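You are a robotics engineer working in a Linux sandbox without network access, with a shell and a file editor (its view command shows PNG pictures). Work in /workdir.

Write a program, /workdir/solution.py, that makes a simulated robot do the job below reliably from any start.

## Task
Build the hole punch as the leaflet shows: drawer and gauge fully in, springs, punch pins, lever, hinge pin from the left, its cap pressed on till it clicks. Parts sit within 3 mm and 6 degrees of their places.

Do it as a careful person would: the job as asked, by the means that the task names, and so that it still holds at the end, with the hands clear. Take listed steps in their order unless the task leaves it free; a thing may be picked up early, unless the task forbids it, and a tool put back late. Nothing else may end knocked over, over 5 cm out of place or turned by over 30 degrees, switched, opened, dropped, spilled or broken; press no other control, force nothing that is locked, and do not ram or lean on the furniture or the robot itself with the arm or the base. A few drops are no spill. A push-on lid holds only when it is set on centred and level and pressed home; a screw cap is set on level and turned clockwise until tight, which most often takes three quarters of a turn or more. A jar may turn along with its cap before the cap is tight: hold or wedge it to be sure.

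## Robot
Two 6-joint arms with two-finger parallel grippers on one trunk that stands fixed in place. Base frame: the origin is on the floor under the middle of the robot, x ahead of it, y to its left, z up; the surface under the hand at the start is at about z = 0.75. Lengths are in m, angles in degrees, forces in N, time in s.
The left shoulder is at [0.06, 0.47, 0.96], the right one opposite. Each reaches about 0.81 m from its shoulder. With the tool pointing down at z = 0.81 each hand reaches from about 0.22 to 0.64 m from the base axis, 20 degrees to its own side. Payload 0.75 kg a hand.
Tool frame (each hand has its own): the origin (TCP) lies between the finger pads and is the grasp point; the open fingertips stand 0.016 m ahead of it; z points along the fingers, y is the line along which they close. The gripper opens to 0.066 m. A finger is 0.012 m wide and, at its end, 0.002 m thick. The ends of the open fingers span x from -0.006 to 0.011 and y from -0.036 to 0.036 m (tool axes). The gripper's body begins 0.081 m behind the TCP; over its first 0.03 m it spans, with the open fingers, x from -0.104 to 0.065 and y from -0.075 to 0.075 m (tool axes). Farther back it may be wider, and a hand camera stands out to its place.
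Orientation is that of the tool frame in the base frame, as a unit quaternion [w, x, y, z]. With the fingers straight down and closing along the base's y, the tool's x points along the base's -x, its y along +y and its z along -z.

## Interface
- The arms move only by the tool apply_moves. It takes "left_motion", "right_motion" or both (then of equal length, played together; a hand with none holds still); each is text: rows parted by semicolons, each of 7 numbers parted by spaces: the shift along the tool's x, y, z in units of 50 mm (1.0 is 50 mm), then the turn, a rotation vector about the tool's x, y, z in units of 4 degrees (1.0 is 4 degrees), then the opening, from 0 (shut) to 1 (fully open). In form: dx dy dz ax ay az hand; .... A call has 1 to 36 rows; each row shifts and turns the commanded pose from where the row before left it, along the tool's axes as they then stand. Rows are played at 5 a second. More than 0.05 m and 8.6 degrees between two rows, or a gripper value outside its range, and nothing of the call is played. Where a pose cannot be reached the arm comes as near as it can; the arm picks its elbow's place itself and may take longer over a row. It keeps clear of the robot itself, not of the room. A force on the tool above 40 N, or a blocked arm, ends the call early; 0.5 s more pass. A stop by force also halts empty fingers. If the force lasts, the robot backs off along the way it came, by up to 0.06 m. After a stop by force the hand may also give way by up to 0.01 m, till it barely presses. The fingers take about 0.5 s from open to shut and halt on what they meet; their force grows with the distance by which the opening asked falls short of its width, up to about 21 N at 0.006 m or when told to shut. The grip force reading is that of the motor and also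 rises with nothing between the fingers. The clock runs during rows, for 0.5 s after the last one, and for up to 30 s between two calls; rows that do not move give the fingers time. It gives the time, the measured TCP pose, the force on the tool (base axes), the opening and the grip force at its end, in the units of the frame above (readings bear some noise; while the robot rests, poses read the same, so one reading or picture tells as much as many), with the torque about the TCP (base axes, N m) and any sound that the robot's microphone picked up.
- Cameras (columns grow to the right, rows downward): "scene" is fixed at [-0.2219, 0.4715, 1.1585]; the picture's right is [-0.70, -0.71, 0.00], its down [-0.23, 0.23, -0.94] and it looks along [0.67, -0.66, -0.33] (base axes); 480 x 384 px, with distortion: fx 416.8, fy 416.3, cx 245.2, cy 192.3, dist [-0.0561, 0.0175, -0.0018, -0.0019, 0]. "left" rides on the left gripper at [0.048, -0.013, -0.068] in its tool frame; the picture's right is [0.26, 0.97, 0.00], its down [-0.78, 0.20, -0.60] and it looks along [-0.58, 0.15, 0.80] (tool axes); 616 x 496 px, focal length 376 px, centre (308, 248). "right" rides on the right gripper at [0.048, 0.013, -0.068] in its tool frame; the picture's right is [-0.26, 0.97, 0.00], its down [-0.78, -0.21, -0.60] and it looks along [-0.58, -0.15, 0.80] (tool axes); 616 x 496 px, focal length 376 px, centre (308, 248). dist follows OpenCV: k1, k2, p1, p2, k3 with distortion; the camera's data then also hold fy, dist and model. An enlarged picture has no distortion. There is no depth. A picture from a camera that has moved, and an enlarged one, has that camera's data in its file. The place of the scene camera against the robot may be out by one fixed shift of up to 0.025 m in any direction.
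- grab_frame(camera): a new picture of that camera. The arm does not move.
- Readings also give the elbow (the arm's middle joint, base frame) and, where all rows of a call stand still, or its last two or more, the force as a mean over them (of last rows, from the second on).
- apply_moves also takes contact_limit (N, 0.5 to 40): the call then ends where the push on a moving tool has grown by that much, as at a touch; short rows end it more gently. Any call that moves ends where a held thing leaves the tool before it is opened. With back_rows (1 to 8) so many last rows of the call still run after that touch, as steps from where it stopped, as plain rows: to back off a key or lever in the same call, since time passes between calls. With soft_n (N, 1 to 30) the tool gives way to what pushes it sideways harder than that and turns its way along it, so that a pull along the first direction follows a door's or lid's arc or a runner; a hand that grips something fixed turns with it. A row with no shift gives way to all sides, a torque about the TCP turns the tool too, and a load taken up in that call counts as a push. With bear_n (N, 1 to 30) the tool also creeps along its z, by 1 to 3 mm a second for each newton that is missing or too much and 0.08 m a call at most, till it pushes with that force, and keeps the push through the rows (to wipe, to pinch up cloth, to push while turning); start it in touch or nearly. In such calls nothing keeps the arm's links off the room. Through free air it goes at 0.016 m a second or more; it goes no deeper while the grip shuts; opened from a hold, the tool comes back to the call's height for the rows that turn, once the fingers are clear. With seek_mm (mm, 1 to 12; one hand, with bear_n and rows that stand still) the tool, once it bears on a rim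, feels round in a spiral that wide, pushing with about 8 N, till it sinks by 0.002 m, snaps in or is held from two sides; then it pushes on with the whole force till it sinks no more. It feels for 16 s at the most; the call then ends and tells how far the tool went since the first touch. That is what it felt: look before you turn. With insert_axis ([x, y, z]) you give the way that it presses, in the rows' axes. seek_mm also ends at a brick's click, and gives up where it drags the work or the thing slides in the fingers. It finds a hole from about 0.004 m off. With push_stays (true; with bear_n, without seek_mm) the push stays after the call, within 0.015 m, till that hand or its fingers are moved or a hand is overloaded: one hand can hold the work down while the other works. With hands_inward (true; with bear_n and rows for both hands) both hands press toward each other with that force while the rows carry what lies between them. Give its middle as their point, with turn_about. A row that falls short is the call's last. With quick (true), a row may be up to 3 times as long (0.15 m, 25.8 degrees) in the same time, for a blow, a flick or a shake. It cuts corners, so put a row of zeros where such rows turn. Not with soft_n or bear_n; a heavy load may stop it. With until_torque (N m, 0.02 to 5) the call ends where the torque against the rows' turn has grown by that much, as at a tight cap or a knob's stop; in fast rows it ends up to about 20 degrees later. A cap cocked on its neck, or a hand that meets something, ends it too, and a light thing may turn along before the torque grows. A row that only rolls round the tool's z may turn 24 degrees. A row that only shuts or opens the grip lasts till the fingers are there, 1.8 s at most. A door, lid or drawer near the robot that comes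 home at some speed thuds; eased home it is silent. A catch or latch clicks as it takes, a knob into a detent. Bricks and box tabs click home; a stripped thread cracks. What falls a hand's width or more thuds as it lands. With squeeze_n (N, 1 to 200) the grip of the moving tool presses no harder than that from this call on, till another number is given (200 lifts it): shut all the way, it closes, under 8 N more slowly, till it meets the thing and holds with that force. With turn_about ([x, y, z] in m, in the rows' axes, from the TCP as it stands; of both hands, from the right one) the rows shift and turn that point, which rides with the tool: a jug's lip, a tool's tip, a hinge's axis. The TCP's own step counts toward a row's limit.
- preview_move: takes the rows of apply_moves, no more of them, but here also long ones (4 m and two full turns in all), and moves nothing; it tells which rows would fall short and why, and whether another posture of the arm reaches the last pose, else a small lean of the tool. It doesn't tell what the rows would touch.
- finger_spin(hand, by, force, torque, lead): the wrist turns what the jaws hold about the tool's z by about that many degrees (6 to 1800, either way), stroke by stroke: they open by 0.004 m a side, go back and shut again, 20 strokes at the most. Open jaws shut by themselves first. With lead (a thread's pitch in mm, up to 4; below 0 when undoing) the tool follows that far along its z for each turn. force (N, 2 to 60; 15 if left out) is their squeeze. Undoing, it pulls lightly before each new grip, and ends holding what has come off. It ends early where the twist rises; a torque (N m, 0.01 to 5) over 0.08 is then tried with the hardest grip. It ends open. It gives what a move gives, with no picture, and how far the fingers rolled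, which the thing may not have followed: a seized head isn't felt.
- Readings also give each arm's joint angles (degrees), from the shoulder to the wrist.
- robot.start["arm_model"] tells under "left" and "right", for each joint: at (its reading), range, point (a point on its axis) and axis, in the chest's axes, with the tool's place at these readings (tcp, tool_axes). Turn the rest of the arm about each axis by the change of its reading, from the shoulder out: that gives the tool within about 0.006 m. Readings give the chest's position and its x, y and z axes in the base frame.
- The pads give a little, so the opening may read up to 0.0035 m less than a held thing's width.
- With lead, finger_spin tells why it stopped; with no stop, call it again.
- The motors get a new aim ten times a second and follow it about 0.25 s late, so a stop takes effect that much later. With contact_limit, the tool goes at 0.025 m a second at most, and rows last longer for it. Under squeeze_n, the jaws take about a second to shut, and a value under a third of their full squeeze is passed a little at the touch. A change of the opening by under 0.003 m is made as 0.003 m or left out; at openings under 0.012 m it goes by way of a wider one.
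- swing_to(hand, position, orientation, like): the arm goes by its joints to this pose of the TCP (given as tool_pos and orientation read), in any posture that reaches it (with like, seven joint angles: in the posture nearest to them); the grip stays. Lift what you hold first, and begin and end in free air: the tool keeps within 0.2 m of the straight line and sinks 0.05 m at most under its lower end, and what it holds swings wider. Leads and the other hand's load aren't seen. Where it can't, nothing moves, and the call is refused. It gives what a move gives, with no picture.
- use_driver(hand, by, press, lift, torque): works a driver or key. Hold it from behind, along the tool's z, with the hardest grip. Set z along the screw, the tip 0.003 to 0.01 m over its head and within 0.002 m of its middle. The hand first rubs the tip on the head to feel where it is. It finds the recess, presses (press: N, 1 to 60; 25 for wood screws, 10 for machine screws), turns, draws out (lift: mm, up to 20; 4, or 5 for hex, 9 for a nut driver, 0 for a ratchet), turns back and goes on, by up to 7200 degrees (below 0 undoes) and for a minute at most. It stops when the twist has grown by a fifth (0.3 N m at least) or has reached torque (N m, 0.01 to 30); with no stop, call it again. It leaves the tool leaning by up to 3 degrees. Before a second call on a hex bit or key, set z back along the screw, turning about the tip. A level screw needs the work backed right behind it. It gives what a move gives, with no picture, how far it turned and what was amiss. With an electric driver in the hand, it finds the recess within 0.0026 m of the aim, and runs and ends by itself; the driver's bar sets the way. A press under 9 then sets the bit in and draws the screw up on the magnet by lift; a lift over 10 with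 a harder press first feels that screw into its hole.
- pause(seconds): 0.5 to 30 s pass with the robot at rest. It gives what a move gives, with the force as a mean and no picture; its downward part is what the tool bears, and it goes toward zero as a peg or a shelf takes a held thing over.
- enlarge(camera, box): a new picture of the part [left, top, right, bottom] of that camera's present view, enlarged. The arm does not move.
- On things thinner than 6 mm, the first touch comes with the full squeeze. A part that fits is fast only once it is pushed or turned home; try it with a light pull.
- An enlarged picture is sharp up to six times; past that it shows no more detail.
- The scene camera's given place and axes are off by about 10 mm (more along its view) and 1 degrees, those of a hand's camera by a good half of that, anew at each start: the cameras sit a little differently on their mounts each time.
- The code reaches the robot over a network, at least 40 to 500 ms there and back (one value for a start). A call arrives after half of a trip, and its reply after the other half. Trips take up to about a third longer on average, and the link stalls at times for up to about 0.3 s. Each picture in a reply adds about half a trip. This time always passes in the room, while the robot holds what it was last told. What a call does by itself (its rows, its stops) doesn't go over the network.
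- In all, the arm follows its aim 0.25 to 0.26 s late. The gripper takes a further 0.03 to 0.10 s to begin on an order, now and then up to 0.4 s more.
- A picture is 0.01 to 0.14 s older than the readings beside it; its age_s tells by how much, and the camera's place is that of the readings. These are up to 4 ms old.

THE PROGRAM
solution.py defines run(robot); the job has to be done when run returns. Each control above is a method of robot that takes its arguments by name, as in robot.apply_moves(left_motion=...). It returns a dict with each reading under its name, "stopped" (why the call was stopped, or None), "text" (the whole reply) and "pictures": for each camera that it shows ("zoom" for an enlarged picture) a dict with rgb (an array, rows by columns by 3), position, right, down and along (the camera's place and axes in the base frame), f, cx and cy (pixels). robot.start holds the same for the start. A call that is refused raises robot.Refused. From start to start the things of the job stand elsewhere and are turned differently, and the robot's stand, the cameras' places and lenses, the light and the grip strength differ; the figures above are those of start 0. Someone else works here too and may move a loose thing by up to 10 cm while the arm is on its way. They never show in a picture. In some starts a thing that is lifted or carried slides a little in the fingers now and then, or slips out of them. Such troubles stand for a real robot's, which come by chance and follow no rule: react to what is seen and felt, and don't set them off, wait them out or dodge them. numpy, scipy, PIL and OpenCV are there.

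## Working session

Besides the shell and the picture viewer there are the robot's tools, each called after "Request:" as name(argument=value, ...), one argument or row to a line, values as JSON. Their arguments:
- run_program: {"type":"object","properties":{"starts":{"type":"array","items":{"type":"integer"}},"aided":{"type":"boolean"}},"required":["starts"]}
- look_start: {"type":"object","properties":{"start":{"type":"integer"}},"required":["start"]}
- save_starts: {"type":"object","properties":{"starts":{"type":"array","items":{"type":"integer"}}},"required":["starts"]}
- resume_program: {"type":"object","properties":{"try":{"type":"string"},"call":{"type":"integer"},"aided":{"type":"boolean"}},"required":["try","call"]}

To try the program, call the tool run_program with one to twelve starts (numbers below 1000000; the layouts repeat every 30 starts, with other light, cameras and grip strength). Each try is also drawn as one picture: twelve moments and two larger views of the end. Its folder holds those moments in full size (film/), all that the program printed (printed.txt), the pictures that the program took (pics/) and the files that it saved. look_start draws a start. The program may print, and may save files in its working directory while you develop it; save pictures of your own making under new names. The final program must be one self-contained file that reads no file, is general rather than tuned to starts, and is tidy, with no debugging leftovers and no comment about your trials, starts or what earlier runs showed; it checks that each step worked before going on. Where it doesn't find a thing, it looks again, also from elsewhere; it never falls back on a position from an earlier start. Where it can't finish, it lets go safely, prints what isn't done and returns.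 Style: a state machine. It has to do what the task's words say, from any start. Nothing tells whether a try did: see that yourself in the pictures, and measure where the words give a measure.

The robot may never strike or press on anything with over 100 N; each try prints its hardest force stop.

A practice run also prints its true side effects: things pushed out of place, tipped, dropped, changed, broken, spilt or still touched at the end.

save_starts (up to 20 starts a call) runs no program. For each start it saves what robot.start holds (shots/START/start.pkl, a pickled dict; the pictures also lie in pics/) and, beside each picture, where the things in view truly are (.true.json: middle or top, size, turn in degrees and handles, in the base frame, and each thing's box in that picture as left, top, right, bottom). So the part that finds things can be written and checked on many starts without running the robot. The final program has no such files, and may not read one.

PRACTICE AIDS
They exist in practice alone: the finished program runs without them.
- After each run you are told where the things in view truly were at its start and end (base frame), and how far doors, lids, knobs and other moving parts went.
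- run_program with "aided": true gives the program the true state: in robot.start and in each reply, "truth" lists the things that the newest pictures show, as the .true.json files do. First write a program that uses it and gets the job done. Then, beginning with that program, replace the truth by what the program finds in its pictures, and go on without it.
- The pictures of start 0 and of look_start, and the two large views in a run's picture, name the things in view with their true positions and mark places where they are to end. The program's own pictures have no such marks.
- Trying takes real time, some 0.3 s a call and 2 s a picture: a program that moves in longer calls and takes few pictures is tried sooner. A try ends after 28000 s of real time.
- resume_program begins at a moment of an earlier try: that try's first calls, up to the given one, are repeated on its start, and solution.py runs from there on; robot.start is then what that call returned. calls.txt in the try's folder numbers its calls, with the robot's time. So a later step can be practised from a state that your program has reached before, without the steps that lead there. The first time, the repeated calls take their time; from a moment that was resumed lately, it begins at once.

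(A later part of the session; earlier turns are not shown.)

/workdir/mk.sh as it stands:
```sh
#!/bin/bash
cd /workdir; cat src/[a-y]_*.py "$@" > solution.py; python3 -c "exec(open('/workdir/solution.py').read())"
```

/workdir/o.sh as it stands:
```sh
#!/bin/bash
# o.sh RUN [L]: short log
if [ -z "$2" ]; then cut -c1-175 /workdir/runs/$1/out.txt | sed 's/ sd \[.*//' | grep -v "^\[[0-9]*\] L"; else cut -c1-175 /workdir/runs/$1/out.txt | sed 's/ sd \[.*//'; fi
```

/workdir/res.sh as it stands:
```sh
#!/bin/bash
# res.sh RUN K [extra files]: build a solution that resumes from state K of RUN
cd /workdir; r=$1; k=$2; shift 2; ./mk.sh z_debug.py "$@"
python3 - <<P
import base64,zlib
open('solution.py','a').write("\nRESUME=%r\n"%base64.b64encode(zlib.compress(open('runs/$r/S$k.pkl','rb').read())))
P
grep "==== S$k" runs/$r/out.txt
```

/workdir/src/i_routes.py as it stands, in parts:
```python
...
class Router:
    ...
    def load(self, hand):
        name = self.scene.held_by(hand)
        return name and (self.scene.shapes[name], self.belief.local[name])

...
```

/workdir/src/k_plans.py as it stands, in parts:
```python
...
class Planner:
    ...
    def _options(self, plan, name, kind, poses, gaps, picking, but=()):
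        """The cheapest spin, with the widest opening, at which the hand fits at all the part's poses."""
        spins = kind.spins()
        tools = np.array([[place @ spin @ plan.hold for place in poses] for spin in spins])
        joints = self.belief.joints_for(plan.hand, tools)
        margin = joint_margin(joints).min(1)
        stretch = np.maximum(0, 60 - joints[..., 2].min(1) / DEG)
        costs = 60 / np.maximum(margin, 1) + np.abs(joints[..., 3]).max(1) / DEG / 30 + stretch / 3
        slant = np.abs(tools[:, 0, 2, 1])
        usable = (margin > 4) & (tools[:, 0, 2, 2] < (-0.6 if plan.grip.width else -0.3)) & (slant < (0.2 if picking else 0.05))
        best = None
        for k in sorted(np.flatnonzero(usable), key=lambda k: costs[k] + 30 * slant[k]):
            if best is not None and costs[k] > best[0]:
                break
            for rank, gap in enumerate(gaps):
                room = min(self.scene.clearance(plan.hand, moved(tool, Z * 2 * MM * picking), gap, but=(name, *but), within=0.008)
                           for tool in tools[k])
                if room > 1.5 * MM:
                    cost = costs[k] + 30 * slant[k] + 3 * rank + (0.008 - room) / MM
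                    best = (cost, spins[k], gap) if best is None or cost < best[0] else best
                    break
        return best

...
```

```bash
cd /workdir; cat src/l_handling.py src/m_job.py z_debug.py x2.py show.py looks.py p1.py dev.py
```

```text
# ---------------------------------------------------------------- taking, fitting and pushing

class Lost(Trouble):
    """A part is not where it was thought to be."""


class Handler:
    """The motions that touch the parts."""

    def __init__(self, scene, router):
        self.scene, self.belief, self.mover, self.router = scene, scene.belief, scene.mover, router

    def checked(self, reason):
        if reason:
            raise Trouble(f"the robot stopped: {reason}")

    def inspect(self, hand, name, wide=True):
        """Looks at a part, whole and enlarged. Gives whether it was seen, and the pictures' fits of it."""
        fits = [self.scene.look(hand, [name]).fits[name]] if wide else []
        fits.append(self.scene.look(hand, [name], self.scene.corners(name)).fits[name])
        return fits[-1].taken and fits[-1].support > 0.45

    def pick(self, name, kind, plan):
        hand, belief, arm = plan.hand, self.belief, self.scene.arms[plan.hand]

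        def grasp(height=0.0):
            return moved(belief.world(name) @ plan.pick_spin @ plan.hold, Z * height)

        wide_open = min(FULL_GAP, plan.opening + 0.03)
        roomy = self.scene.clearance(hand, grasp(0.018), wide_open) > 0.004
        self.router.travel(hand, grasp(HOVER), wide_open if roomy else plan.opening)
        if not self.inspect(hand, name):
            raise Lost(f"the {name} is not where it was")
        self.checked(self.mover.glide(hand, grasp(0.018)))
        if not self.inspect(hand, name, wide=False):
            raise Lost(f"the {name} is not where it was")
        self.checked(self.mover.glide(hand, grasp(0.014), opening=plan.opening))
        self.checked(self.mover.glide(hand, grasp(), 0.15))
        self.checked(self.mover.settle(hand, grasp(), 1.5))
        self.checked(self.mover.set_opening(hand, plan.grip.width - 0.003, 6))
        self.checked(self.mover.set_opening(hand, 0))
        if not -0.0045 < arm.gap - plan.grip.width < 0.003:
            self.mover.set_opening(hand, plan.opening, 3)
            raise Lost(f"the fingers did not get the {name}")
        self._take_along(name, plan)
        self.checked(self.mover.glide(hand, moved(belief.world(hand), Z * 0.028), 0.15))
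        if not self.inspect(hand, name, wide=False) and arm.gap < plan.grip.width - 0.0045:
            raise Lost(f"the {name} did not come along")

    def _take_along(self, name, plan):
        """The fingers have centred and squared the part; it now rides with the hand."""
        belief = self.belief
        belief.attach(name, plan.hand)
        local = belief.local[name] @ plan.pick_spin
        point = apply(local, plan.grip.point)
        local = turned_about(local, point, turn_onto(local[:3, :3] @ plan.grip.closing, Y))
        belief.local[name] = moved(local, -Y * point[1]) @ inverse(plan.pick_spin)
        belief.loosen(name, spread([0.5, 0.3, 0.4], [1, 1.5, 1], inverse(belief.local[name]) @ pose(Grip.PINCH)))

    def let_go(self, name, plan, parent):
        """Opens a little and lifts the hand clear."""
        hand = plan.hand
        self.belief.attach(name, parent)
        self.belief.loosen(name, spread(0.7, 1.5))
        self.mover.set_opening(hand, plan.release, 5)
        self.mover.glide(hand, moved(self.belief.world(hand), Z * 0.03), 0.15)

    def put_down(self, name, plan, spot):
        hand = plan.hand

        def tool(height):
            return moved(spot, Z * height) @ plan.place_spin @ inverse(self.belief.local[name] @ plan.pick_spin)

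        self.router.travel(hand, tool(0.025))
        self.inspect(hand, name)
        self.checked(self.mover.glide(hand, tool(0.001), 0.15, free=False))
        self.let_go(name, plan, None)
        self.belief.put(name, None, spot, lying_doubt(spot, 3, 4, 0.5, 1))


class Fitting:
    """Leads one part into its seat, held or pushed, while the other hand's camera watches."""

    def __init__(self, handler, name, seat, plan):
        self.handler, self.scene, self.belief, self.mover = handler, handler.scene, handler.belief, handler.mover
        self.name, self.seat, self.plan, self.hand = name, seat, plan, plan.hand
        self.watcher = None
        self.sideways = np.array([X, np.cross(seat.way, X)])

    def held(self):
        """The part's pose in the tool's frame."""
        if not self.plan.grip.width:
            return inverse(self.plan.place_spin @ self.plan.hold)
        return self.belief.local[self.name] @ self.plan.pick_spin @ inverse(self.plan.place_spin)

    def tool(self, short, offset=(0, 0)):
        """The tool's pose that has the part so far short of its seat."""
        return self.belief.world("base") @ moved(self.seat.short(short), np.dot(offset, self.sideways)) @ inverse(self.held())

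    def point(self):
        """The point of the part that has to be in line: its tip, or where the fingertips push it."""
        return self.seat.tip if self.plan.grip.width else self.plan.grip.point

    def error(self):
        """How far the tool has the part short of its seat, and how far to the side of its way."""
        part = inverse(self.belief.world("base")) @ self.belief.world(self.hand) @ self.held()
        away = apply(part, self.point()) - apply(self.seat.pose, self.point())
        return -away @ self.seat.way, self.sideways @ away

    def focus(self, place):
        """Some points on the end of the part that matters, were the part at that place."""
        points = self.scene.shapes[self.name].feelers
        points = points[np.abs((points - self.point()) @ self.seat.pose[:3, :3].T @ self.seat.way) < 0.02]
        points = points[np.abs(points - self.point())[:, 0] < 0.03]
        return apply(place, points[::len(points) // 30 + 1])

    def look(self, wide=False):
        """Measures part and base with the watching camera and the own one."""
        for hand in filter(None, (self.watcher, self.hand)):
            if wide:
                self.scene.look(hand, [self.name])
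            self.scene.look(hand, [self.name], self.focus(self.belief.world(self.name)), 0.024)
        if self.scene.arms[self.hand].gap < self.plan.grip.width - 0.0045:
            raise Lost(f"the {self.name} has left the fingers")

    def post_watcher(self, shorts, seen_at):
        points = np.vstack([self.focus(self.belief.world("base") @ self.seat.short(short)) for short in seen_at])
        posted = self.handler.router.watch(other(self.hand), points, [self.tool(short) for short in shorts], [self.name])
        self.watcher = other(self.hand) if posted else None
        if posted:
            self.scene.look(self.watcher)

    def approach(self):
        start = self.seat.mouths[0] + STAND_OFF
        self.post_watcher((start, self.seat.let_go), (start, self.seat.mouths[0] + 0.002))
        self.handler.router.travel(self.hand, self.tool(start))
        self.belief.loosen(self.name, spread([0.3, 0.1, 0.3], [0.2, 1, 0.2], inverse(self.belief.local[self.name]) @ pose(Grip.PINCH)))
        self.look(wide=True)

    def slide_to(self, short, pace=0.1):
        free = self.plan.grip.width > 0 and short > self.seat.mouths[0] + 0.002
        self.handler.checked(self.mover.glide(self.hand, self.tool(short), pace, free=free))
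        self.belief.loosen("base", lying_doubt(self.belief.world("base"), 0.7, 0.5, 0.01, 0.01))

    def line_up(self, short):
        for _ in range(3):
            self.slide_to(short)
            self.look()
            along, aside = self.error()
            if np.linalg.norm(aside) < 1.8 * MM and abs(along - short) < 2.5 * MM:
                break

    def peck(self, back, goal, offset):
        """Draws back to one distance from the seat and goes straight on to another."""
        shorts = [*np.linspace(self.error()[0], back, 3)[1:], back, *np.linspace(back, goal, 6)[1:]]
        path = self.belief.joints_for(self.hand, np.array([self.tool(short, offset) for short in shorts]))
        self.handler.checked(self.mover.play({self.hand: self.scene.arms[self.hand].sliding_aims(path)[0]}))
        self.belief.loosen("base", lying_doubt(self.belief.world("base"), 0.3, 0.25, 0.01, 0.01))

    def pass_mouth(self, mouth):
        """Pecks at a hole, in a widening spiral, until the part is seen to have gone in."""
        back, goal = mouth + 0.0035, max(mouth - 0.0045, self.seat.let_go)
        for series in range(6):
            if series or self.error()[0] > back + 0.004:
                self.line_up(back + 0.0015)
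            stray = np.zeros(2)
            for count in range(4 * series, 4 * series + 4):
                spot = 0.09 * MM * count * np.array([np.cos(2.4 * count), np.sin(2.4 * count)])
                self.peck(back, goal, spot - stray)
                short, aside = self.error()
                if short < (mouth + goal) / 2:
                    break
                stray += 0.4 * np.clip(aside - spot, -4 * MM, 4 * MM)
            self.look()
            if self.error()[0] < (mouth + goal) / 2:
                return
        raise Trouble(f"the {self.name} does not go in")

    def lead_in(self):
        self.approach()
        for mouth in self.seat.mouths:
            self.pass_mouth(mouth)
        for _ in range(3):
            if self.error()[0] > self.seat.let_go + 0.0012:
                self.slide_to(self.seat.let_go)
                self.look()

    def shortfall(self):
        """How far the part itself is short of its seat."""
        return (apply(self.seat.pose, self.point()) - apply(self.belief.local[self.name], self.point())) @ self.seat.way

    def come_behind(self):
        """Brings the shut fingertips close behind the part."""
        start = self.shortfall() + STAND_OFF
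        self.handler.router.travel(self.hand, self.tool(start), 0.0)
        self.scene.look(self.hand)
        self.handler.checked(self.mover.settle(self.hand, self.tool(start - 0.006), 1.5, Grip.NAIL))

    def push_home(self):
        """Pushes the part on with the fingertips until it is seen to be home."""
        self.post_watcher((self.shortfall() + STAND_OFF, 0), (0, 0.005))
        self.come_behind()
        for beyond in (0.002, 0.005, 0.009):
            self.slide_to(-beyond, 0.15)
            guess = self.seat.short(np.clip(self.error()[0], 0, max(0, self.shortfall())))
            self.belief.put(self.name, "base", guess, spread(0.3 + 1.7 * np.abs(self.seat.way), 0.3, pose(rotation=guess[:3, :3].T)))
            self.look(wide=True)
            if self.shortfall() < 0.0008:
                break
        self.slide_to(self.error()[0] + STAND_OFF, 0.3)


# ---------------------------------------------------------------- the job

TWINS = {"left spring": "right spring", "left pin": "right pin"}
SURVEYS = {"right": (RIGHT_SIDE, ("hinge pin", "cap", "drawer", "right pin", "left pin")),
           "left": (LEFT_SIDE, ("lever", "gauge", "right spring", "left spring"))}


class Job:
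    """The state machine. Each state is a method that does one step and gives the name of the next state."""

    def __init__(self, robot):
        self.scene = Scene(robot)
        self.belief, self.mover = self.scene.belief, self.scene.mover
        self.router, self.planner = Router(self.scene), Planner(self.scene)
        self.finder, self.handler = Finder(self.scene, self.router), Handler(self.scene, self.router)
        self.state, self.done = "survey", []
        self.name = self.seat = self.plan = None

    def run(self):
        while self.state != "finished":
            self.step()

    def step(self):
        self.state = getattr(self, self.state)()

    def survey(self):
        for hand in HANDS:
            self.mover.anchor(hand)
        for hand in HANDS:
            self.router.park(hand)
        for hand, (region, names) in SURVEYS.items():
            self.finder.calibrate(hand)
            views = self.finder.survey(region)
            for name in names:
                self.finder.find(name, SEATS[name].kind, views, region)
            self.router.park(hand)
        return "choose"

    def choose(self):
        """Takes up the next step of the leaflet and decides how to get its part."""
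        self.name = next((name for name in SEATS if name not in self.done), None)
        if self.name is None:
            return "finished"
        self.seat = SEATS[self.name]
        if self.name not in self.scene.shapes:
            return "locate"
        twin = TWINS.get(self.name, "")
        if twin in self.scene.shapes and twin not in self.done and self.belief.world(twin)[1, 3] > self.belief.world(self.name)[1, 3]:
            self.scene.swap(self.name, twin)
        self.plan = next(iter(self.planner.to_seat(self.name, self.seat, self.belief.world(self.name))), None)
        return "pick" if self.plan else "relay"

    def relay(self):
        """Lays the part down where, and how, a hand can take it to its seat."""
        found = self.planner.stopover(self.name, self.seat, self.belief.world(self.name))
        if found is None:
            raise Trouble(f"there is no way to take the {self.name}")
        spot, self.plan = found
        self.handler.pick(self.name, self.seat.kind, self.plan)
        self.handler.put_down(self.name, self.plan, spot)
        return "choose"

    def pick(self):
        self.handler.pick(self.name, self.seat.kind, self.plan)
        return "insert"

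    def insert(self):
        fitting = Fitting(self.handler, self.name, self.seat, self.plan)
        fitting.lead_in()
        self.handler.let_go(self.name, self.plan, "base")
        return "check"

    def check(self):
        """Looks at the part on the base and tells what is still to do with it."""
        for hand in HANDS:
            self.handler.inspect(hand, self.name)
        error = difference(self.seat.pose, self.belief.local[self.name])
        short = -(self.seat.pose[:3, :3] @ error[:3]) @ self.seat.way
        if self.seat.push and short > 0.0012:
            return "push"
        self.done.append(self.name)
        return "choose"

    def push(self):
        short = (self.seat.pose[:3, 3] - self.belief.local[self.name][:3, 3]) @ self.seat.way
        self.plan = self.planner.to_push(self.name, self.seat, short)
        if self.plan is None:
            raise Trouble(f"there is no way to push the {self.name}")
        Fitting(self.handler, self.name, self.seat, self.plan).push_home()
        self.done.append(self.name)
        return "choose"


import pickle,time,os,copy,traceback,io,base64,zlib
np.set_printoptions(precision=2,suppress=True,linewidth=220)
U=np.r_[[1000]*3,[57.3]*3];DBG=dict(n=0,calls=0,t0=time.process_time(),k=0);RESUME=None
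def say(*a):
    print(f"[{DBG['calls']}]",*a,file=open('out.txt','a'))
def track(M,r,*a,**k):
    for h in a[0]:
        A=M.arms[h];q=A.aim-sag_and_friction(A.joints)[0];T=forward(A.joints);d=difference(forward(q),T)
        print(DBG['calls'],h[0],len(a[0][h]),(A.joints/DEG).round().astype(int),'res',(A.joints-q)/DEG,'mm',(T[:3,3]-forward(q)[:3,3])*1000,'F',A.force,file=open('track.txt','a'))
def _wrap(cls,name,after):
    f=getattr(cls,name)
    def g(self,*a,**k):
        r=f(self,*a,**k);after(self,r,*a,**k);return r
    setattr(cls,name,g)
class _Counting:
    def __init__(s,r): s.r=r;s.start=r.start;s.Refused=r.Refused
    def __getattr__(s,n):
        def call(**k):
            try: o=getattr(s.r,n)(**k)
            except s.r.Refused as e: DBG['calls']+=1;say('REFUSED',n,str(e)[:200]);raise
            DBG['calls']+=1;DBG['t']=o.get('time_s',DBG.get('t'))
            if o.get('stopped'): say('STOPPED',o['stopped'])
            for line in o['text'].split('\n') if n not in('enlarge','grab_frame') else []:
                if line.strip() and not line.startswith(('left_','right_','chest','time_s','left joints','right joints')): say('TEXT',line[:300])
            return o
        return call
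def _looked(S,v,hand,*a,**k):
    DBG['n']+=1
    d=dict(jpg=cv2.imencode('.jpg',v.rgb[:,:,::-1],[1,96])[1],f=v.f,centre=v.centre,camera=v.camera,hand=hand,things={n:S.belief.world(n) for n in S.shapes},fits=list(v.fits),
           tools={h:(S.belief.world(h),S.arms[h].gap+0.002*(S.held_by(h) is not None)) for h in HANDS})
    pickle.dump(d,open(f"L{DBG['n']:03d}.pkl",'wb'))
    say(f"L{DBG['n']}",hand,f"z{v.f/376:.1f}",' '.join(f"{n or 'board'}:{f.support:.2f}/{f.count}{'' if f.taken else '!'}{f.note}" for n,f in v.fits.items() if f.count))
_wrap(Scene,'look',_looked);_wrap(Mover,'play',track)
_measure=Scene.measure
def measure(S,v,n):
    c=v.hand+' camera';r0=inverse(S.belief.world(c))@S.belief.world(n);f=_measure(S,v,n);r1=inverse(S.belief.world(c))@S.belief.world(n)
    m=S.shapes[n].middle if n else apply(inverse(r0),[0,0,0.15]);f.note=f"({np.linalg.norm(apply(r1,m)-apply(r0,m))*1000:.1f},{size_of(difference(r0,r1))[1]:.1f}d)";return f
Scene.measure=measure
def fmtp(M): return f"{M[:3,3]*1000} {turn_vector(M[:3,:3])/DEG}"
_wrap(Finder,'find',lambda F,r,n,*a:say('find',n,r and fmtp(F.belief.world(n)),f"cpu {time.process_time()-DBG['t0']:.0f}"))
_wrap(Scene,'find_fingers',lambda S,r,h:say('fingers',h,r,difference(S.arms[h].mount,S.belief.local[h+' camera'])*U))
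_wrap(Scene,'find_board',lambda S,r,h:say('board',h,r))
_wrap(Planner,'stopover',lambda P,r,n,*a:say('stopover',n,r and (fmtp(r[0]),r[1].hand,r[1].lean)))
_wrap(Handler,'pick',lambda H,r,n,k,p:say('picked',n,p.hand,p.lean,'gap',round(H.scene.arms[p.hand].gap*1000,1),'slip',difference(inverse(p.pick_spin@p.hold),H.belief.local[n])*U))
_wrap(Router,'watch',lambda R,r,h,*a:say('watch',h,r,R.belief.world(h+' camera')[:3,3]*1000))
def _fit(tag):
    def f(F,r,*a,**k):
        al,si=F.error();d=F.belief.doubt(F.name,'base');L=lever_of(pose(-F.seat.tip));sd=np.sqrt(np.diag(L@d@L.T))*U
        say('  ',tag,*((round(a[tag=='peck']*1000,1),) if tag!='look' else ()),f'short {al*1000:.1f} aside',si*1000,'rot',difference(F.tool(al),F.belief.world(F.hand))[3:]*57.3,'F',F.scene.arms[F.hand].force,*(('sd',sd,'base',F.belief.world('base')[:2,3]*1000) if tag=='look' else ()))
    return f
for n in('look','slide_to','peck'): _wrap(Fitting,n,_fit(n))
_init=Fitting.__init__
def _new(F,*a): _init(F,*a);DBG['F']=F
Fitting.__init__=_new
_wrap(Job,'check',lambda J,r:say('check',J.name,r,fmtp(inverse(J.seat.pose)@J.belief.local[J.name]),'base',fmtp(J.belief.world('base'))))
_wrap(Fitting,'push_home',lambda F,r:say('pushed',F.name,F.hand,F.plan.lean,fmtp(inverse(F.seat.pose)@F.belief.local[F.name]),'base',fmtp(F.belief.world('base'))))
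def _statics():
    d={}
    for k,v in list(globals().items()):
        if isinstance(v,(type,Shape,Kind)) and not k.startswith('_'): d[k]=v
    for k,s in SEATS.items():
        d['seat',k]=s;d['shape',k]=s.kind.shape
        for i,g in enumerate(s.kind.grips+[s.push]):
            if g: d['grip',k,i]=g
    return d
def dump_job(job):
    ids={id(v):k for k,v in _statics().items()};ids[id(job.scene.robot)]='robot'
    for v in job.scene.lenses.values(): v.rgb=v.smooth=None;v.hands=[]
    class P(pickle.Pickler):
        def persistent_id(s,o): return ids.get(id(o))
    b=io.BytesIO();P(b).dump((job,{k:DBG[k] for k in('n','calls','k')}));return b.getvalue()
def load_job(data,robot):
    d=_statics();d['robot']=robot
    class P(pickle.Unpickler):
        def persistent_load(s,k): return d[k]
    job,dbg=P(io.BytesIO(data)).load();DBG.update(dbg);return job
_step=Job.step
def step(J):
    DBG['k']+=1;open(f"S{DBG['k']:02d}.pkl",'wb').write(dump_job(J))
    say(f"==== S{DBG['k']:02d}",J.state,J.name,J.plan and (J.plan.hand,J.plan.lean),f"cpu {time.process_time()-DBG['t0']:.0f} t {DBG.get('t')}");_step(J)
Job.step=step
def run(robot):
    robot=_Counting(robot)
    try:
        J=load_job(zlib.decompress(base64.b64decode(RESUME)),robot) if RESUME else Job(robot)
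        if RESUME:
            DBG['k']-=1
            for h in HANDS: J.mover.anchor(h)
        go(J)
    except Exception: say(traceback.format_exc());print(traceback.format_exc()[-300:])
def go(J): J.run()
def go(J):
    while J.state!='finished' and not (J.state=='insert' and J.name=='cap'): J.step()
    DBG['k']+=1;open(f"S{DBG['k']:02d}.pkl",'wb').write(dump_job(J));say(f"==== S{DBG['k']:02d} end")
exec(open('/workdir/looks.py').read())
I=[int(a) for a in sys.argv[2].split(',')]
sheet([drawn(get_look(sys.argv[1],i)) for i in I],int(sys.argv[3]) if len(sys.argv)>3 else 3,tags=I,scale=float(sys.argv[4]) if len(sys.argv)>4 else 0.85)
exec(open('/workdir/dev.py').read())
def shape_of(n): return BOARD if n is None else BASE if n=='base' else SEATS[n].kind.shape
def get_look(run,i):
    d=pickle.load(open(f'/workdir/runs/{run}/L{i:03d}.pkl','rb'))
    v=View(dict(rgb=cv2.imdecode(d['jpg'],1)[:,:,::-1].copy(),f=d['f'],cx=d['centre'][0]+.5,cy=d['centre'][1]+.5),d['camera']);h=d['hand'];o=other(h)
    v.hands=[(make_fingers(round(d['tools'][h][1]/MM,1)),d['tools'][h][0],0.7*MM),(make_fingers(round(d['tools'][o][1]/MM),True),d['tools'][o][0],1.5*MM)];v.d=d;v.hand=h
    return v
def screen(v,but): v.screens=v.hands+[(shape_of(n),p,0.) for n,p in v.d['things'].items() if n not in but]
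def drawn(v):
    im=(255*(v.rgb/255.)**0.85).astype(np.uint8).copy();cols=[(255,0,255),(0,200,0),(0,160,255),(255,128,0)]
    for i,(n,p) in enumerate(v.d['things'].items()):
        screen(v,[n]);e=Edges(v,shape_of(n),p,5,900);x,y=np.round(e.pixels).astype(int).T
        c=cols[min(i,2) if n in v.d['fits'] else 3];im[y,x]=c;im[y,x+1]=c;im[y+1,x]=c
    return im
exec(open('/workdir/dev.py').read());exec(open('/workdir/z_debug.py').read())
def say(*a): pass
class R0:
    Refused=Exception
def job_of(run,k): return load_job(open(f'/workdir/runs/{run}/S{k:02d}.pkl','rb').read(),R0())
if __name__=='__main__':
    J=job_of('019_start0',2);B=J.belief;P=J.planner;S=J.scene
    for n,seat in SEATS.items():
        t=time.time();pl=P.to_seat(n,seat,B.world(n));print(n,[(p.hand,p.lean,round(float(p.cost))) for p in pl[:4]],round(time.time()-t,1))
        if not pl:
            r=P.stopover(n,seat,B.world(n));print('  stop',r and (fmtp(r[0]),r[1].hand,r[1].lean),round(time.time()-t,1))
        B.put(n,'base',seat.pose,spread(1,1))
        if seat.push:
            p=P.to_push(n,seat,seat.let_go);print('  push',p and (p.hand,p.lean,p.cost))
            for lean in (30,50,70):
              if n in('cap','hinge pin'):
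                T=B.world('base')@seat.pose@seat.push.tool(lean);q=B.joints_for(p.hand,T);Jt=(lever_of(pose(-Grip.NAIL))@joint_twists(q))[:3];Jw=T[:3,:3]@Jt
                print('    ',lean,q/DEG,'lead deg@25N',Jw.T@seat.way*25/STIFFNESS/DEG,'C mm/N',Jw@(Jw.T@seat.way/STIFFNESS)*1000)
import pickle,glob,sys,time,json,os
for _f in sorted(glob.glob('/workdir/src/[a-y]_*.py')): exec(compile(open(_f).read(),_f,'exec'))
np.set_printoptions(precision=3,suppress=True,linewidth=170)
def load(run): return pickle.load(open(f'/workdir/runs/{run}/log.pkl','rb'))
def campose(p): return pose(p['position'],Rotation.from_matrix(np.c_[p['right'],p['down'],p['along']]).as_matrix())
def overlay(view,items,scale=1,gain=None):
    im=view.rgb.astype(np.float32)
    if gain: im=255*(im/255)**gain
    im=cv2.resize(im.astype(np.uint8),None,fx=scale,fy=scale,interpolation=cv2.INTER_CUBIC)
    cols=[(255,0,255),(0,255,0),(0,200,255),(255,128,0),(255,0,0),(0,0,255)]
    for k,(sh,pl) in enumerate(items):
        e=Edges(view,sh,pl,step=4.0/scale,most=3000)
        for p in e.pixels:
            x,y=np.round((p+0.5)*scale-0.5).astype(int); im[y,x]=cols[k%6]
            if scale<2: im[y,x+1]=cols[k%6]
    return im
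def sheet(ims,cols=3,out='/workdir/pics/a.png',tags=None,scale=1):
    ims=[np.ascontiguousarray(cv2.resize(i,None,fx=scale,fy=scale,interpolation=cv2.INTER_AREA) if scale!=1 else i.copy()) for i in ims]
    for i,t in zip(ims,tags or []): cv2.putText(i,str(t),(4,14),0,0.5,(0,0,0),3); cv2.putText(i,str(t),(4,14),0,0.5,(255,255,0),1)
    while len(ims)%cols: ims.append(ims[0]*0)
    cv2.imwrite(out,np.vstack([np.hstack(ims[i:i+cols]) for i in range(0,len(ims),cols)])[:,:,::-1])
def fmt(M): return f"{M[:3,3]*1000} {turn_vector(M[:3,:3])/DEG}"
```

View /workdir/start0/pics/000_scene.png

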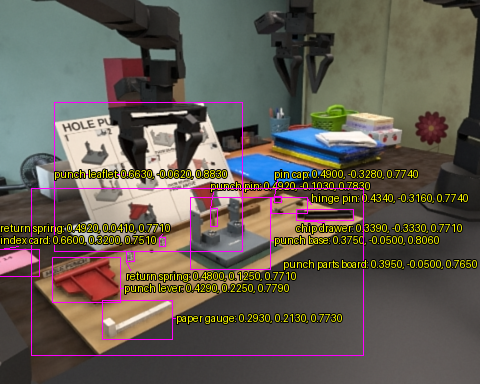

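```bash
cd /workdir; ./o.sh 028_start0 | tail -60; ls runs/028_start0 | head -20; cat shots/0/pics/*scene*.true.json | python3 -c "import json,sys; d=json.load(sys.stdin); [print(x) for x in (d if isinstance(d,list) else d.get('things',d))]" | cut -c1-330
```

```text
[370]    peck 1.0 short 7.5 aside [-2.2   4.72] rot [ 0.39 -0.88  0.37] F [ 3.5 -4.8  6.6]
[371]    peck 1.0 short 5.5 aside [0.13 1.78] rot [-0.08 -0.71 -0.  ] F [ 4.7 -4.7  4.4]
[372]    peck 1.0 short 1.8 aside [ 2.02 -1.  ] rot [ 0.24 -0.67 -0.25] F [ 12.6 -12.8   4.2]
[374]    look short 3.9 aside [-0.29 -1.51] rot [-3.12 -2.03  1.59] F [ 12.6 -12.8   4.2]
[375]    slide_to 9.0 short 16.5 aside [-0.6  -2.33] rot [ 0.05 -0.21  0.17] F [-4.1  4.3 -0.3]
[377]    look short 14.2 aside [-0.02  0.06] rot [-3.13 -1.63  0.7 ] F [-4.1  4.3 -0.3]
[378]    slide_to 9.0 short 5.2 aside [-9.16 -6.87] rot [ 0.41 -0.11  0.07] F [  9.6 -10.6  -2.5]
[380]    look short 6.7 aside [-10.83  -0.43] rot [-2.87  2.55  3.84] F [  9.6 -10.6  -2.5]
[381]    slide_to 9.0 short 15.0 aside [-2.49 -0.9 ] rot [-0.15 -0.26  0.1 ] F [ 0.4 -1.6 -0.1]
[383]    look short 11.5 aside [-2.23  1.55] rot [-1.98  0.52  0.62] F [ 0.4 -1.6 -0.1]
[384]    peck 1.0 short 5.8 aside [-1.42  1.21] rot [-0.44 -0.45  0.32] F [ 13.9 -13.1  -1.7]
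[385]    peck 1.0 short 15.6 aside [1.64 0.95] rot [-0.7  -0.65  0.71] F [-7.4  6.8 -0.1]
[386]    peck 1.0 short 6.9 aside [-0.8   0.36] rot [-0.24 -0.34  0.18] F [ 2.4 -2.7 -2.6]
[387]    peck 1.0 short 5.7 aside [-1.52 -1.18] rot [-0.21 -0.27  0.3 ] F [ 15.3 -14.2  -1.1]
[389]    look short 6.8 aside [-2.83  0.04] rot [0.24 0.04 1.37] F [ 15.3 -14.2  -1.1]
[390]    slide_to 9.0 short 11.0 aside [-0.54  0.62] rot [-0.14  0.06  0.14] F [ 6.4 -6.7 -0.7]
[392]    look short 9.7 aside [-1.    1.12] rot [-0.13 -0.01  0.32] F [ 6.4 -6.7 -0.7]
[393]    peck 1.0 short 10.0 aside [2.68 1.71] rot [-0.35 -0.35  0.17] F [ 3.2 -2.2 -1. ]
[394]    peck 1.0 short 3.3 aside [-0.06  0.46] rot [-0.09 -0.14  0.23] F [ 13.5 -12.6  -1.6]
[395]    peck 1.0 short 0.3 aside [ 0.72 -1.06] rot [-0.14 -0.17 -0.14] F [ 17.4 -15.1  -0.5]
[397]    look short 1.0 aside [-0.08 -0.25] rot [-0.07 -0.2   0.54] F [ 17.4 -15.1  -0.5]
[399] ==== S31 check lever ('left', 28) cpu 21 t 796.9
[403] check lever choose [-0.38 -0.2   0.63] [-0.   -0.62  0.06] base [10.42 24.13  0.36] [-0.   -0.03 17.4 ]
[403] ==== S32 choose lever ('left', 28) cpu 22 t 796.9
[403] ==== S33 relay hinge pin None cpu 22 t 796.9
[403] stopover hinge pin ('[-84.99 124.03   6.14] [-0.9   1.56 60.  ]', 'right', 20)
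[414] picked hinge pin right 20 gap 11.4 slip [ 0.85  0.03  1.15  0.13 -0.51 -0.07]
[414] Traceback (most recent call last):
  File "solution.py", line 1974, in run
    go(J)
    ~~^^^
  File "solution.py", line 1978, in go
    while J.state!='finished' and not (J.state=='insert' and J.name=='cap'): J.step()
                                                                             ~~~~~~^^
  File "solution.py", line 1965, in step
    say(f"==== S{DBG['k']:02d}",J.state,J.name,J.plan and (J.plan.hand,J.plan.lean),f"cpu {time.process_time()-DBG['t0']:.0f} t {DBG.get('t')}");_step(J)
                                                                                                                                                 ~~~~~^^^
  File "solution.py", line 1816, in step
    self.state = getattr(self, self.state)()
                 ~~~~~~~~~~~~~~~~~~~~~~~~~^^
  File "solution.py", line 1852, in relay
    self.handler.put_down(self.name, self.plan, spot)
    ~~~~~~~~~~~~~~~~~~~~~^^^^^^^^^^^^^^^^^^^^^^^^^^^^
  File "solution.py", line 1655, in put_down
    self.router.travel(hand, tool(0.025))
    ~~~~~~~~~~~~~~~~~~^^^^^^^^^^^^^^^^^^^
  File "solution.py", line 1282, in travel
    self.park(other(hand))
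    ~~~~~~~~~^^^^^^^^^^^^^
  File "solution.py", line 1297, in park
    self.mover.follow(hand, self.way_to(hand, goal, 0.0) if path is None else path, 0.9)
    ~~~~~~~~~~~~~~~~~^^^^^^^^^^^^^^^^^^^^^^^^^^^^^^^^^^^^^^^^^^^^^^^^^^^^^^^^^^^^^^^^^^^
  File "solution.py", line 1012, in follow
    path = timed(np.vstack([arm.joints, path]), pace)
                 ~~~~~~~~~^^^^^^^^^^^^^^^^^^^^
    return _nx.concatenate(arrs, 0, dtype=dtype, casting=casting)
           ~~~~~~~~~~~~~~~^^^^^^^^^^^^^^^^^^^^^^^^^^^^^^^^^^^^^^^
ValueError: all the input array dimensions except for the concatenation axis must match exactly, but along dimension 1, the array at index 0 has size 6 and the array at index 

L127.pkl
L128.pkl
L129.pkl
L130.pkl
L131.pkl
L132.pkl
L133.pkl
L134.pkl
L135.pkl
L136.pkl
L137.pkl
L138.pkl
L139.pkl
L140.pkl
L141.pkl
L142.pkl
L143.pkl
L144.pkl
L145.pkl
L146.pkl
{'name': 'chip drawer', 'centre': [0.339, -0.333, 0.771], 'size': [0.137, 0.036, 0.018], 'yaw': 48.0, 'tilt': 0, 'foot_top_z': [0.762, 0.78], 'box': [296, 209, 353, 220]}
{'name': 'paper gauge', 'centre': [0.293, 0.213, 0.773], 'size': [0.112, 0.018, 0.023], 'yaw': -90.0, 'tilt': 0, 'foot_top_z': [0.762, 0.785], 'box': [102, 300, 172, 339]}
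{'name': 'return spring', 'centre': [0.492, 0.041, 0.771], 'size': [0.013, 0.013, 0.018], 'yaw': 38.0, 'tilt': 0, 'foot_top_z': [0.762, 0.78], 'box': [159, 237, 165, 246]}
{'name': 'punch pin', 'centre': [0.492, -0.103, 0.783], 'size': [0.014, 0.014, 0.042], 'yaw': -168.0, 'tilt': 0, 'foot_top_z': [0.762, 0.804], 'box': [210, 208, 217, 226]}
{'name': 'return spring', 'centre': [0.48, 0.125, 0.771], 'size': [0.013, 0.013, 0.018], 'yaw': -90.0, 'tilt': 0, 'foot_top_z': [0.762, 0.78], 'box': [126, 251, 134, 261]}
{'name': 'punch pin', 'centre': [0.508, -0.177, 0.783], 'size': [0.014, 0.014, 0.042], 'yaw': -115.0, 'tilt': 0, 'foot_top_z': [0.762, 0.804]}
{'name': 'punch lever', 'centre': [0.429, 0.225, 0.779], 'size': [0.103, 0.11, 0.018], 'yaw': -90.0, 'tilt': 0, 'foot_top_z': [0.77, 0.788], 'box': [52, 257, 120, 302]}
{'name': 'hinge pin', 'centre': [0.434, -0.316, 0.774], 'size': [0.012, 0.012, 0.136], 'yaw': 0.0, 'tilt': 90, 'foot_top_z': [0.767, 0.782], 'box': [271, 197, 307, 213]}
{'name': 'pin cap', 'centre': [0.49, -0.328, 0.774], 'size': [0.012, 0.012, 0.016], 'yaw': -157.0, 'tilt': 90, 'foot_top_z': [0.768, 0.78], 'box': [274, 196, 281, 202]}
{'name': 'punch base', 'centre': [0.375, -0.05, 0.806], 'size': [0.124, 0.116, 0.086], 'yaw': -90.0, 'tilt': 0, 'foot_top_z': [0.763, 0.849], 'box': [190, 197, 270, 269]}
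{'name': 'punch parts board', 'centre': [0.395, -0.05, 0.765], 'size': [0.69, 0.28, 0.03], 'yaw': -90.0, 'tilt': 0, 'foot_top_z': [0.75, 0.78], 'box': [31, 188, 363, 355]}
{'name': 'punch leaflet', 'centre': [0.663, -0.062, 0.883], 'size': [0.42, 0.193, 0.265], 'yaw': -88.0, 'tilt': 0, 'foot_top_z': [0.75, 1.015], 'box': [54, 102, 242, 251]}
{'name': 'index card', 'centre': [0.66, 0.32, 0.751], 'size': [0.127, 0.076, 0.002], 'yaw': -87.0, 'tilt': 0, 'foot_top_z': [0.749, 0.753], 'box': [-3, 249, 39, 276]}
```

```bash
cd /workdir; sed -i 's|+ stretch / 3$|+ stretch ** 2 / 25|' src/k_plans.py; grep -n "stretch" src/k_plans.py; ./res.sh 028_start0 28 x2.py
```

```text
27:        stretch = np.maximum(0, 60 - joints[..., 2].min(1) / DEG)
28:        costs = 60 / np.maximum(margin, 1) + np.abs(joints[..., 3]).max(1) / DEG / 30 + stretch ** 2 / 25
[303] ==== S28 choose right pin ('right', 20) cpu 8 t 607.7
```

Request:
resume_program(
  try="028_start0",
  call=303,
)

```text
start 0: the program ran to its end; ended at 764 s after 70 calls; force stops 0; side effects: none; picture: runs/029_start0/film.png
truly, at the start (base frame, m): chip drawer middle [0.339, -0.333, 0.771], turned 48.0 degrees; paper gauge middle [0.293, 0.213, 0.773], turned -90.0 degrees; return spring middle [0.492, 0.041, 0.771], turned 38.0 degrees; punch pin middle [0.492, -0.103, 0.783], turned -168.0 degrees; return spring middle [0.48, 0.125, 0.771], turned -90.0 degrees; punch pin middle [0.508, -0.177, 0.783], turned -115.0 degrees; punch lever middle [0.429, 0.225, 0.779], turned -90.0 degrees; hinge pin middle [0.434, -0.316, 0.774], turned 0.0 degrees; pin cap middle [0.49, -0.328, 0.774], turned -157.0 degrees; punch base middle [0.375, -0.05, 0.806], turned -90.0 degrees; punch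 parts board middle [0.395, -0.05, 0.765], turned -90.0 degrees; punch leaflet middle [0.663, -0.062, 0.883], turned -88.0 degrees; index card middle [0.66, 0.32, 0.751], turned -87.0 degrees
truly, at the end (base frame, m): paper gauge middle [0.341, -0.031, 0.782], turned -90.0 degrees; punch lever middle [0.373, -0.048, 0.838], turned -90.0 degrees; hinge pin middle [0.32, 0.123, 0.766], turned -118.0 degrees; pin cap middle [0.49, -0.328, 0.774], turned -157.0 degrees; punch base middle [0.375, -0.049, 0.806], turned -90.0 degrees; punch parts board middle [0.395, -0.05, 0.765], turned -90.0 degrees; punch leaflet middle [0.663, -0.062, 0.883], turned -88.0 degrees; index card middle [0.66, 0.32, 0.751], turned -87.0 degrees
truly, parts that move: white-clipped folder cover turns from 0 (shut) to 182 (open) degrees: -0 at the start, -0 to -0 on the way, -0 at the end
~~~~~~~~~~~~^^^^^^^^^^^^^^^^^^^^^^^^^^^^^^^^^^^^^^^^^^^^^^^^^^^^^^^^^^
  File "solution.py", line 1301, in travel
    raise Trouble(f"the {hand} hand was stopped on its way: {reason}")
<run_path>.Trouble: the left hand was stopped on its way: left hand out of reach, approached as far as the arm can
```

```bash
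cd /workdir; ./o.sh 029_start0 L | cut -c1-200
```

```text
[305] ==== S28 choose right pin ('right', 20) cpu 0 t 612.1
[305] ==== S29 pick lever ('left', 28) cpu 0 t 612.1
[308] L154 left z1.0 board:0.99/239(0.4,0.2d) lever:0.67/383(1.3,1.4d)
[309] L155 left z1.0 board:0.99/235(0.1,0.1d) lever:0.65/345(0.1,0.2d)
[311] L156 left z1.0 board:0.99/210(0.2,0.1d) lever:0.66/430(3.7,3.6d)
[320] L157 left z1.0 board:1.00/30(0.3,0.0d) lever:0.69/485(0.9,2.4d)
[320] picked lever left 28 gap 49.5 slip [-1.31  0.32  0.75 -0.72 -1.96  0.87]
[320] ==== S30 insert lever ('left', 28) cpu 2 t 645.9
[321] watch right True [  73.55 -217.2   159.54]
[322] L158 right z1.0 board:0.95/278(0.3,0.1d) base:0.82/281(0.5,0.1d)
[324] L159 right z1.0 board:0.94/254(0.1,0.0d) base:0.79/242(0.2,0.1d) lever:0.80/237(3.6,1.8d)
[325] L160 right z2.6 board:0.89/169(0.2,0.0d) base:0.80/313(0.1,0.0d) lever:0.73/490(1.7,0.8d)
[326] L161 left z1.0 board:0.96/156(4.0,0.6d) base:0.82/40(0.9,0.4d) lever:0.65/471(0.9,0.5d)
[327] L162 left z1.1 board:0.95/137(0.1,0.0d) base:0.84/44(0.1,0.0d) lever:0.63/490(0.1,0.1d)
[327]    look short 25.8 aside [-1.73  2.26] rot [ 0.35 -1.29  1.07] F [  7.7 -18.2  -0.9]
[328]    peck 15.3 short 16.4 aside [1.19 0.48] rot [ 0.35 -0.03 -0.05] F [ 2.3 -3.   2.2]
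[329] L163 right z2.6 board:0.86/177(0.1,0.0d) base:0.80/338(0.2,0.1d) lever:0.72/490(3.1,1.1d)
[330] L164 left z1.1 board:0.94/102(0.4,0.1d) base:0.78/70(0.3,0.0d) lever:0.64/490(1.9,3.5d)
[330]    look short 14.8 aside [1.68 0.12] rot [-1.98  0.57  0.64] F [ 2.3 -3.   2.2]
[331]    slide_to 10.5 short 9.6 aside [-0.52 -0.45] rot [-0.07  0.21 -0.07] F [-5.4  9.4 -3.1]
[332] L165 right z2.5 board:0.87/182(0.1,0.0d) base:0.80/379(0.1,0.0d) lever:0.75/490(1.8,3.3d)
[333] L166 left z1.1 board:0.91/131(0.5,0.1d) base:0.72/69(0.3,0.1d) lever:0.62/490(1.0,0.3d)
[333]    look short 11.7 aside [1.31 0.88] rot [ 2.63 -1.32 -0.32] F [-5.4  9.4 -3.1]
[334]    peck 1.0 short 2.3 aside [0.67 1.  ] rot [ 0.09 -0.05  0.06] F [ 1.1 -3.6  3.4]
[335] L167 right z2.4 board:0.86/198(0.1,0.0d) base:0.77/469(0.1,0.0d) lever:0.72/445(1.2,0.3d)
[336] L168 left z1.1 board:0.89/89(0.7,0.2d) base:0.62/88(0.2,0.1d) lever:0.59/490(0.1,0.1d)
[336]    look short 2.0 aside [0.38 1.6 ] rot [-0.03 -0.4   0.11] F [ 1.1 -3.6  3.4]
[337]    slide_to 0.3 short 2.4 aside [0.41 1.09] rot [ 0.23  0.04 -0.16] F [-2.4  3.6 -0.8]
[338] L169 right z2.4 board:0.85/197(0.1,0.0d) base:0.77/474(0.1,0.1d) lever:0.72/436(0.5,0.1d)
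[339] L170 left z1.1 board:0.89/89(0.4,0.1d) base:0.63/87(0.3,0.1d) lever:0.59/490(0.1,0.1d)
[339]    look short 2.4 aside [0.65 1.26] rot [ 0.29 -0.   -0.22] F [-2.4  3.6 -0.8]
[340]    slide_to 0.3 short 5.0 aside [0.8  1.83] rot [ 0.43 -0.04 -0.32] F [  5.5 -10.2   1.5]
[341] L171 right z2.4 board:0.86/194(0.1,0.0d) base:0.78/433(0.2,0.1d) lever:0.71/459(0.3,0.1d)
[342] L172 left z1.1 board:0.91/97(0.4,0.0d) base:0.70/79(0.2,0.0d) lever:0.59/490(0.1,0.1d)
[342]    look short 5.2 aside [1.03 1.66] rot [ 0.37 -0.13 -0.4 ] F [  5.5 -10.2   1.5]
[343]    slide_to 0.3 short 2.7 aside [0.39 0.37] rot [-0.1   0.01  0.04] F [-6.6 13.7 -3.8]
[344] L173 right z2.4 board:0.85/197(0.1,0.0d) base:0.79/470(0.1,0.1d) lever:0.70/448(0.4,0.2d)
[345] L174 left z1.1 board:0.93/90(0.2,0.0d) base:0.68/91(0.2,0.1d) lever:0.63/490(3.1,2.4d)
[345]    look short 3.5 aside [-2.63  0.45] rot [-2.03 -1.2   0.81] F [-6.6 13.7 -3.8]
[347] ==== S31 check lever ('left', 28) cpu 8 t 692.7
[348] L175 left z1.0 board:0.93/274(0.4,0.2d) base:0.85/108(0.4,0.1d) lever:0.71/324(1.9,2.7d)
[349] L176 left z1.0 board:0.94/245(0.1,0.1d) base:0.85/111(0.1,0.0d) lever:0.71/332(0.1,0.1d)
[350] L177 right z1.0 board:0.93/255(0.1,0.0d) base:0.81/231(0.1,0.0d) lever:0.81/286(3.8,2.1d)
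[351] L178 right z2.5 board:0.94/123(0.0,0.0d) base:0.79/490(0.1,0.0d) lever:0.72/490(0.1,0.2d)
[351] check lever choose [ 0.48 -1.97  1.85] [ 0.72 -1.01 -0.34] base [-0.64  1.39  0.23] [ 0.04 -0.09  0.25]
[351] ==== S32 choose lever ('left', 28) cpu 9 t 692.7
[351] ==== S33 relay hinge pin None cpu 9 t 692.7
[351] stopover hinge pin ('[-84.99 124.03   6.14] [-0.9   1.56 60.  ]', 'right', 20)
[354] L179 right z1.0 board:0.92/250(0.9,0.3d) hinge pin:0.73/115(3.1,1.5d)
[355] L180 right z1.7 board:0.93/246(0.0,0.0d) hinge pin:0.82/190(0.1,0.2d)
[357] L181 right z1.7 board:0.93/253(0.5,0.0d) hinge pin:0.80/194(0.0,0.1d)
[363] L182 right z1.7 board:0.91/84(0.2,0.0d) hinge pin:0.80/208(0.3,0.3d)
[363] picked hinge pin right 20 gap 11.4 slip [ 0.72 -0.02  0.55  0.08 -0.38 -0.25]
[367] L183 right z1.0 board:0.81/298(0.9,0.3d) base:0.86/40(0.4,0.1d) hinge pin:0.65/117(0.2,0.1d)
[368] L184 right z1.7 board:0.69/202(0.2,0.1d) hinge pin:0.70/198(0.1,0.2d)
[371] ==== S34 choose hinge pin ('right', 20) cpu 18 t 759.2
[371] ==== S35 pick hinge pin ('left', 20) cpu 18 t 759.2
[372] TEXT left hand out of reach, approached as far as the arm can: row 16 (row 16: the arm would meet the other arm; short by 0.003 m and 1.0 degrees)
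[373] Traceback (most recent call last):
  File "solution.py", line 2002, in run
    go(J)
    ~~^^^
  File "solution.py", line 2006, in go
    while J.state!='finished' and not (J.state=='insert' and J.name=='cap'): J.step()
                                                                             ~~~~~~^^
  File "solution.py", line 1993, in step
    say(f"==== S{DBG['k']:02d}",J.state,J.name,J.plan and (J.plan.hand,J.plan.lean),f"cpu {time.process_time()-DBG['t0']:.0f} t {DBG.get('t')}");_step(J)
                                                                                                                                                 ~~~~~^^^
  File "solution.py", line 1844, in step
    self.state = getattr(self, self.state)()
                 ~~~~~~~~~~~~~~~~~~~~~~~~~^^
  File "solution.py", line 1884, in pick
    self.handler.pick(self.name, self.seat.kind, self.plan)
    ~~~~~~~~~~~~~~~~~^^^^^^^^^^^^^^^^^^^^^^^^^^^^^^^^^^^^^^
  File "solution.py", line 1926, in g
    r=f(self,*a,**k);after(self,r,*a,**k);return r
  File "solution.py", line 1639, in pick
    self.router.travel(hand, grasp(HOVER), wide_open if roomy else plan.opening)
    ~~~~~~~~~~~~~~~~~~^^^^^^^^^^^^^^^^^^^^^^^^^^^^^^^^^^^^^^^^^^^^^^^^^^^^^^^^^^
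  File "solution.py", line 1301, in travel
    raise Trouble(f"the {hand} hand was stopped on its way: {reason}")
<run_path>.Trouble: the left hand was stopped on its way: left hand out of reach, approached as far as the arm can
```

View /workdir/runs/029_start0/film.png

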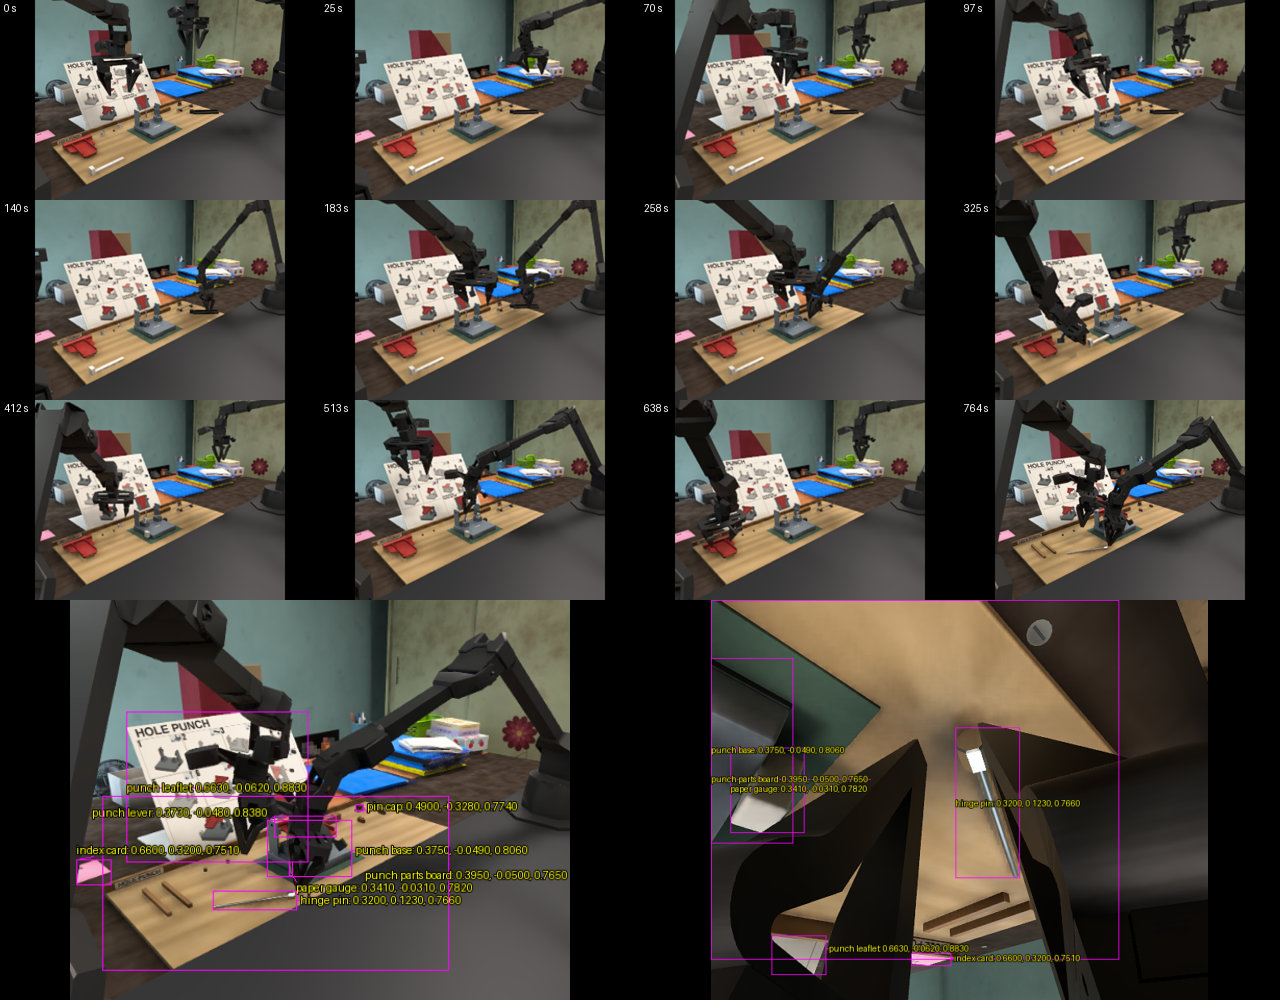

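```bash
cd /workdir; python3 show.py 029_start0 155,160,167,174,175,178 3 0.95
```

```text
(no output)
```

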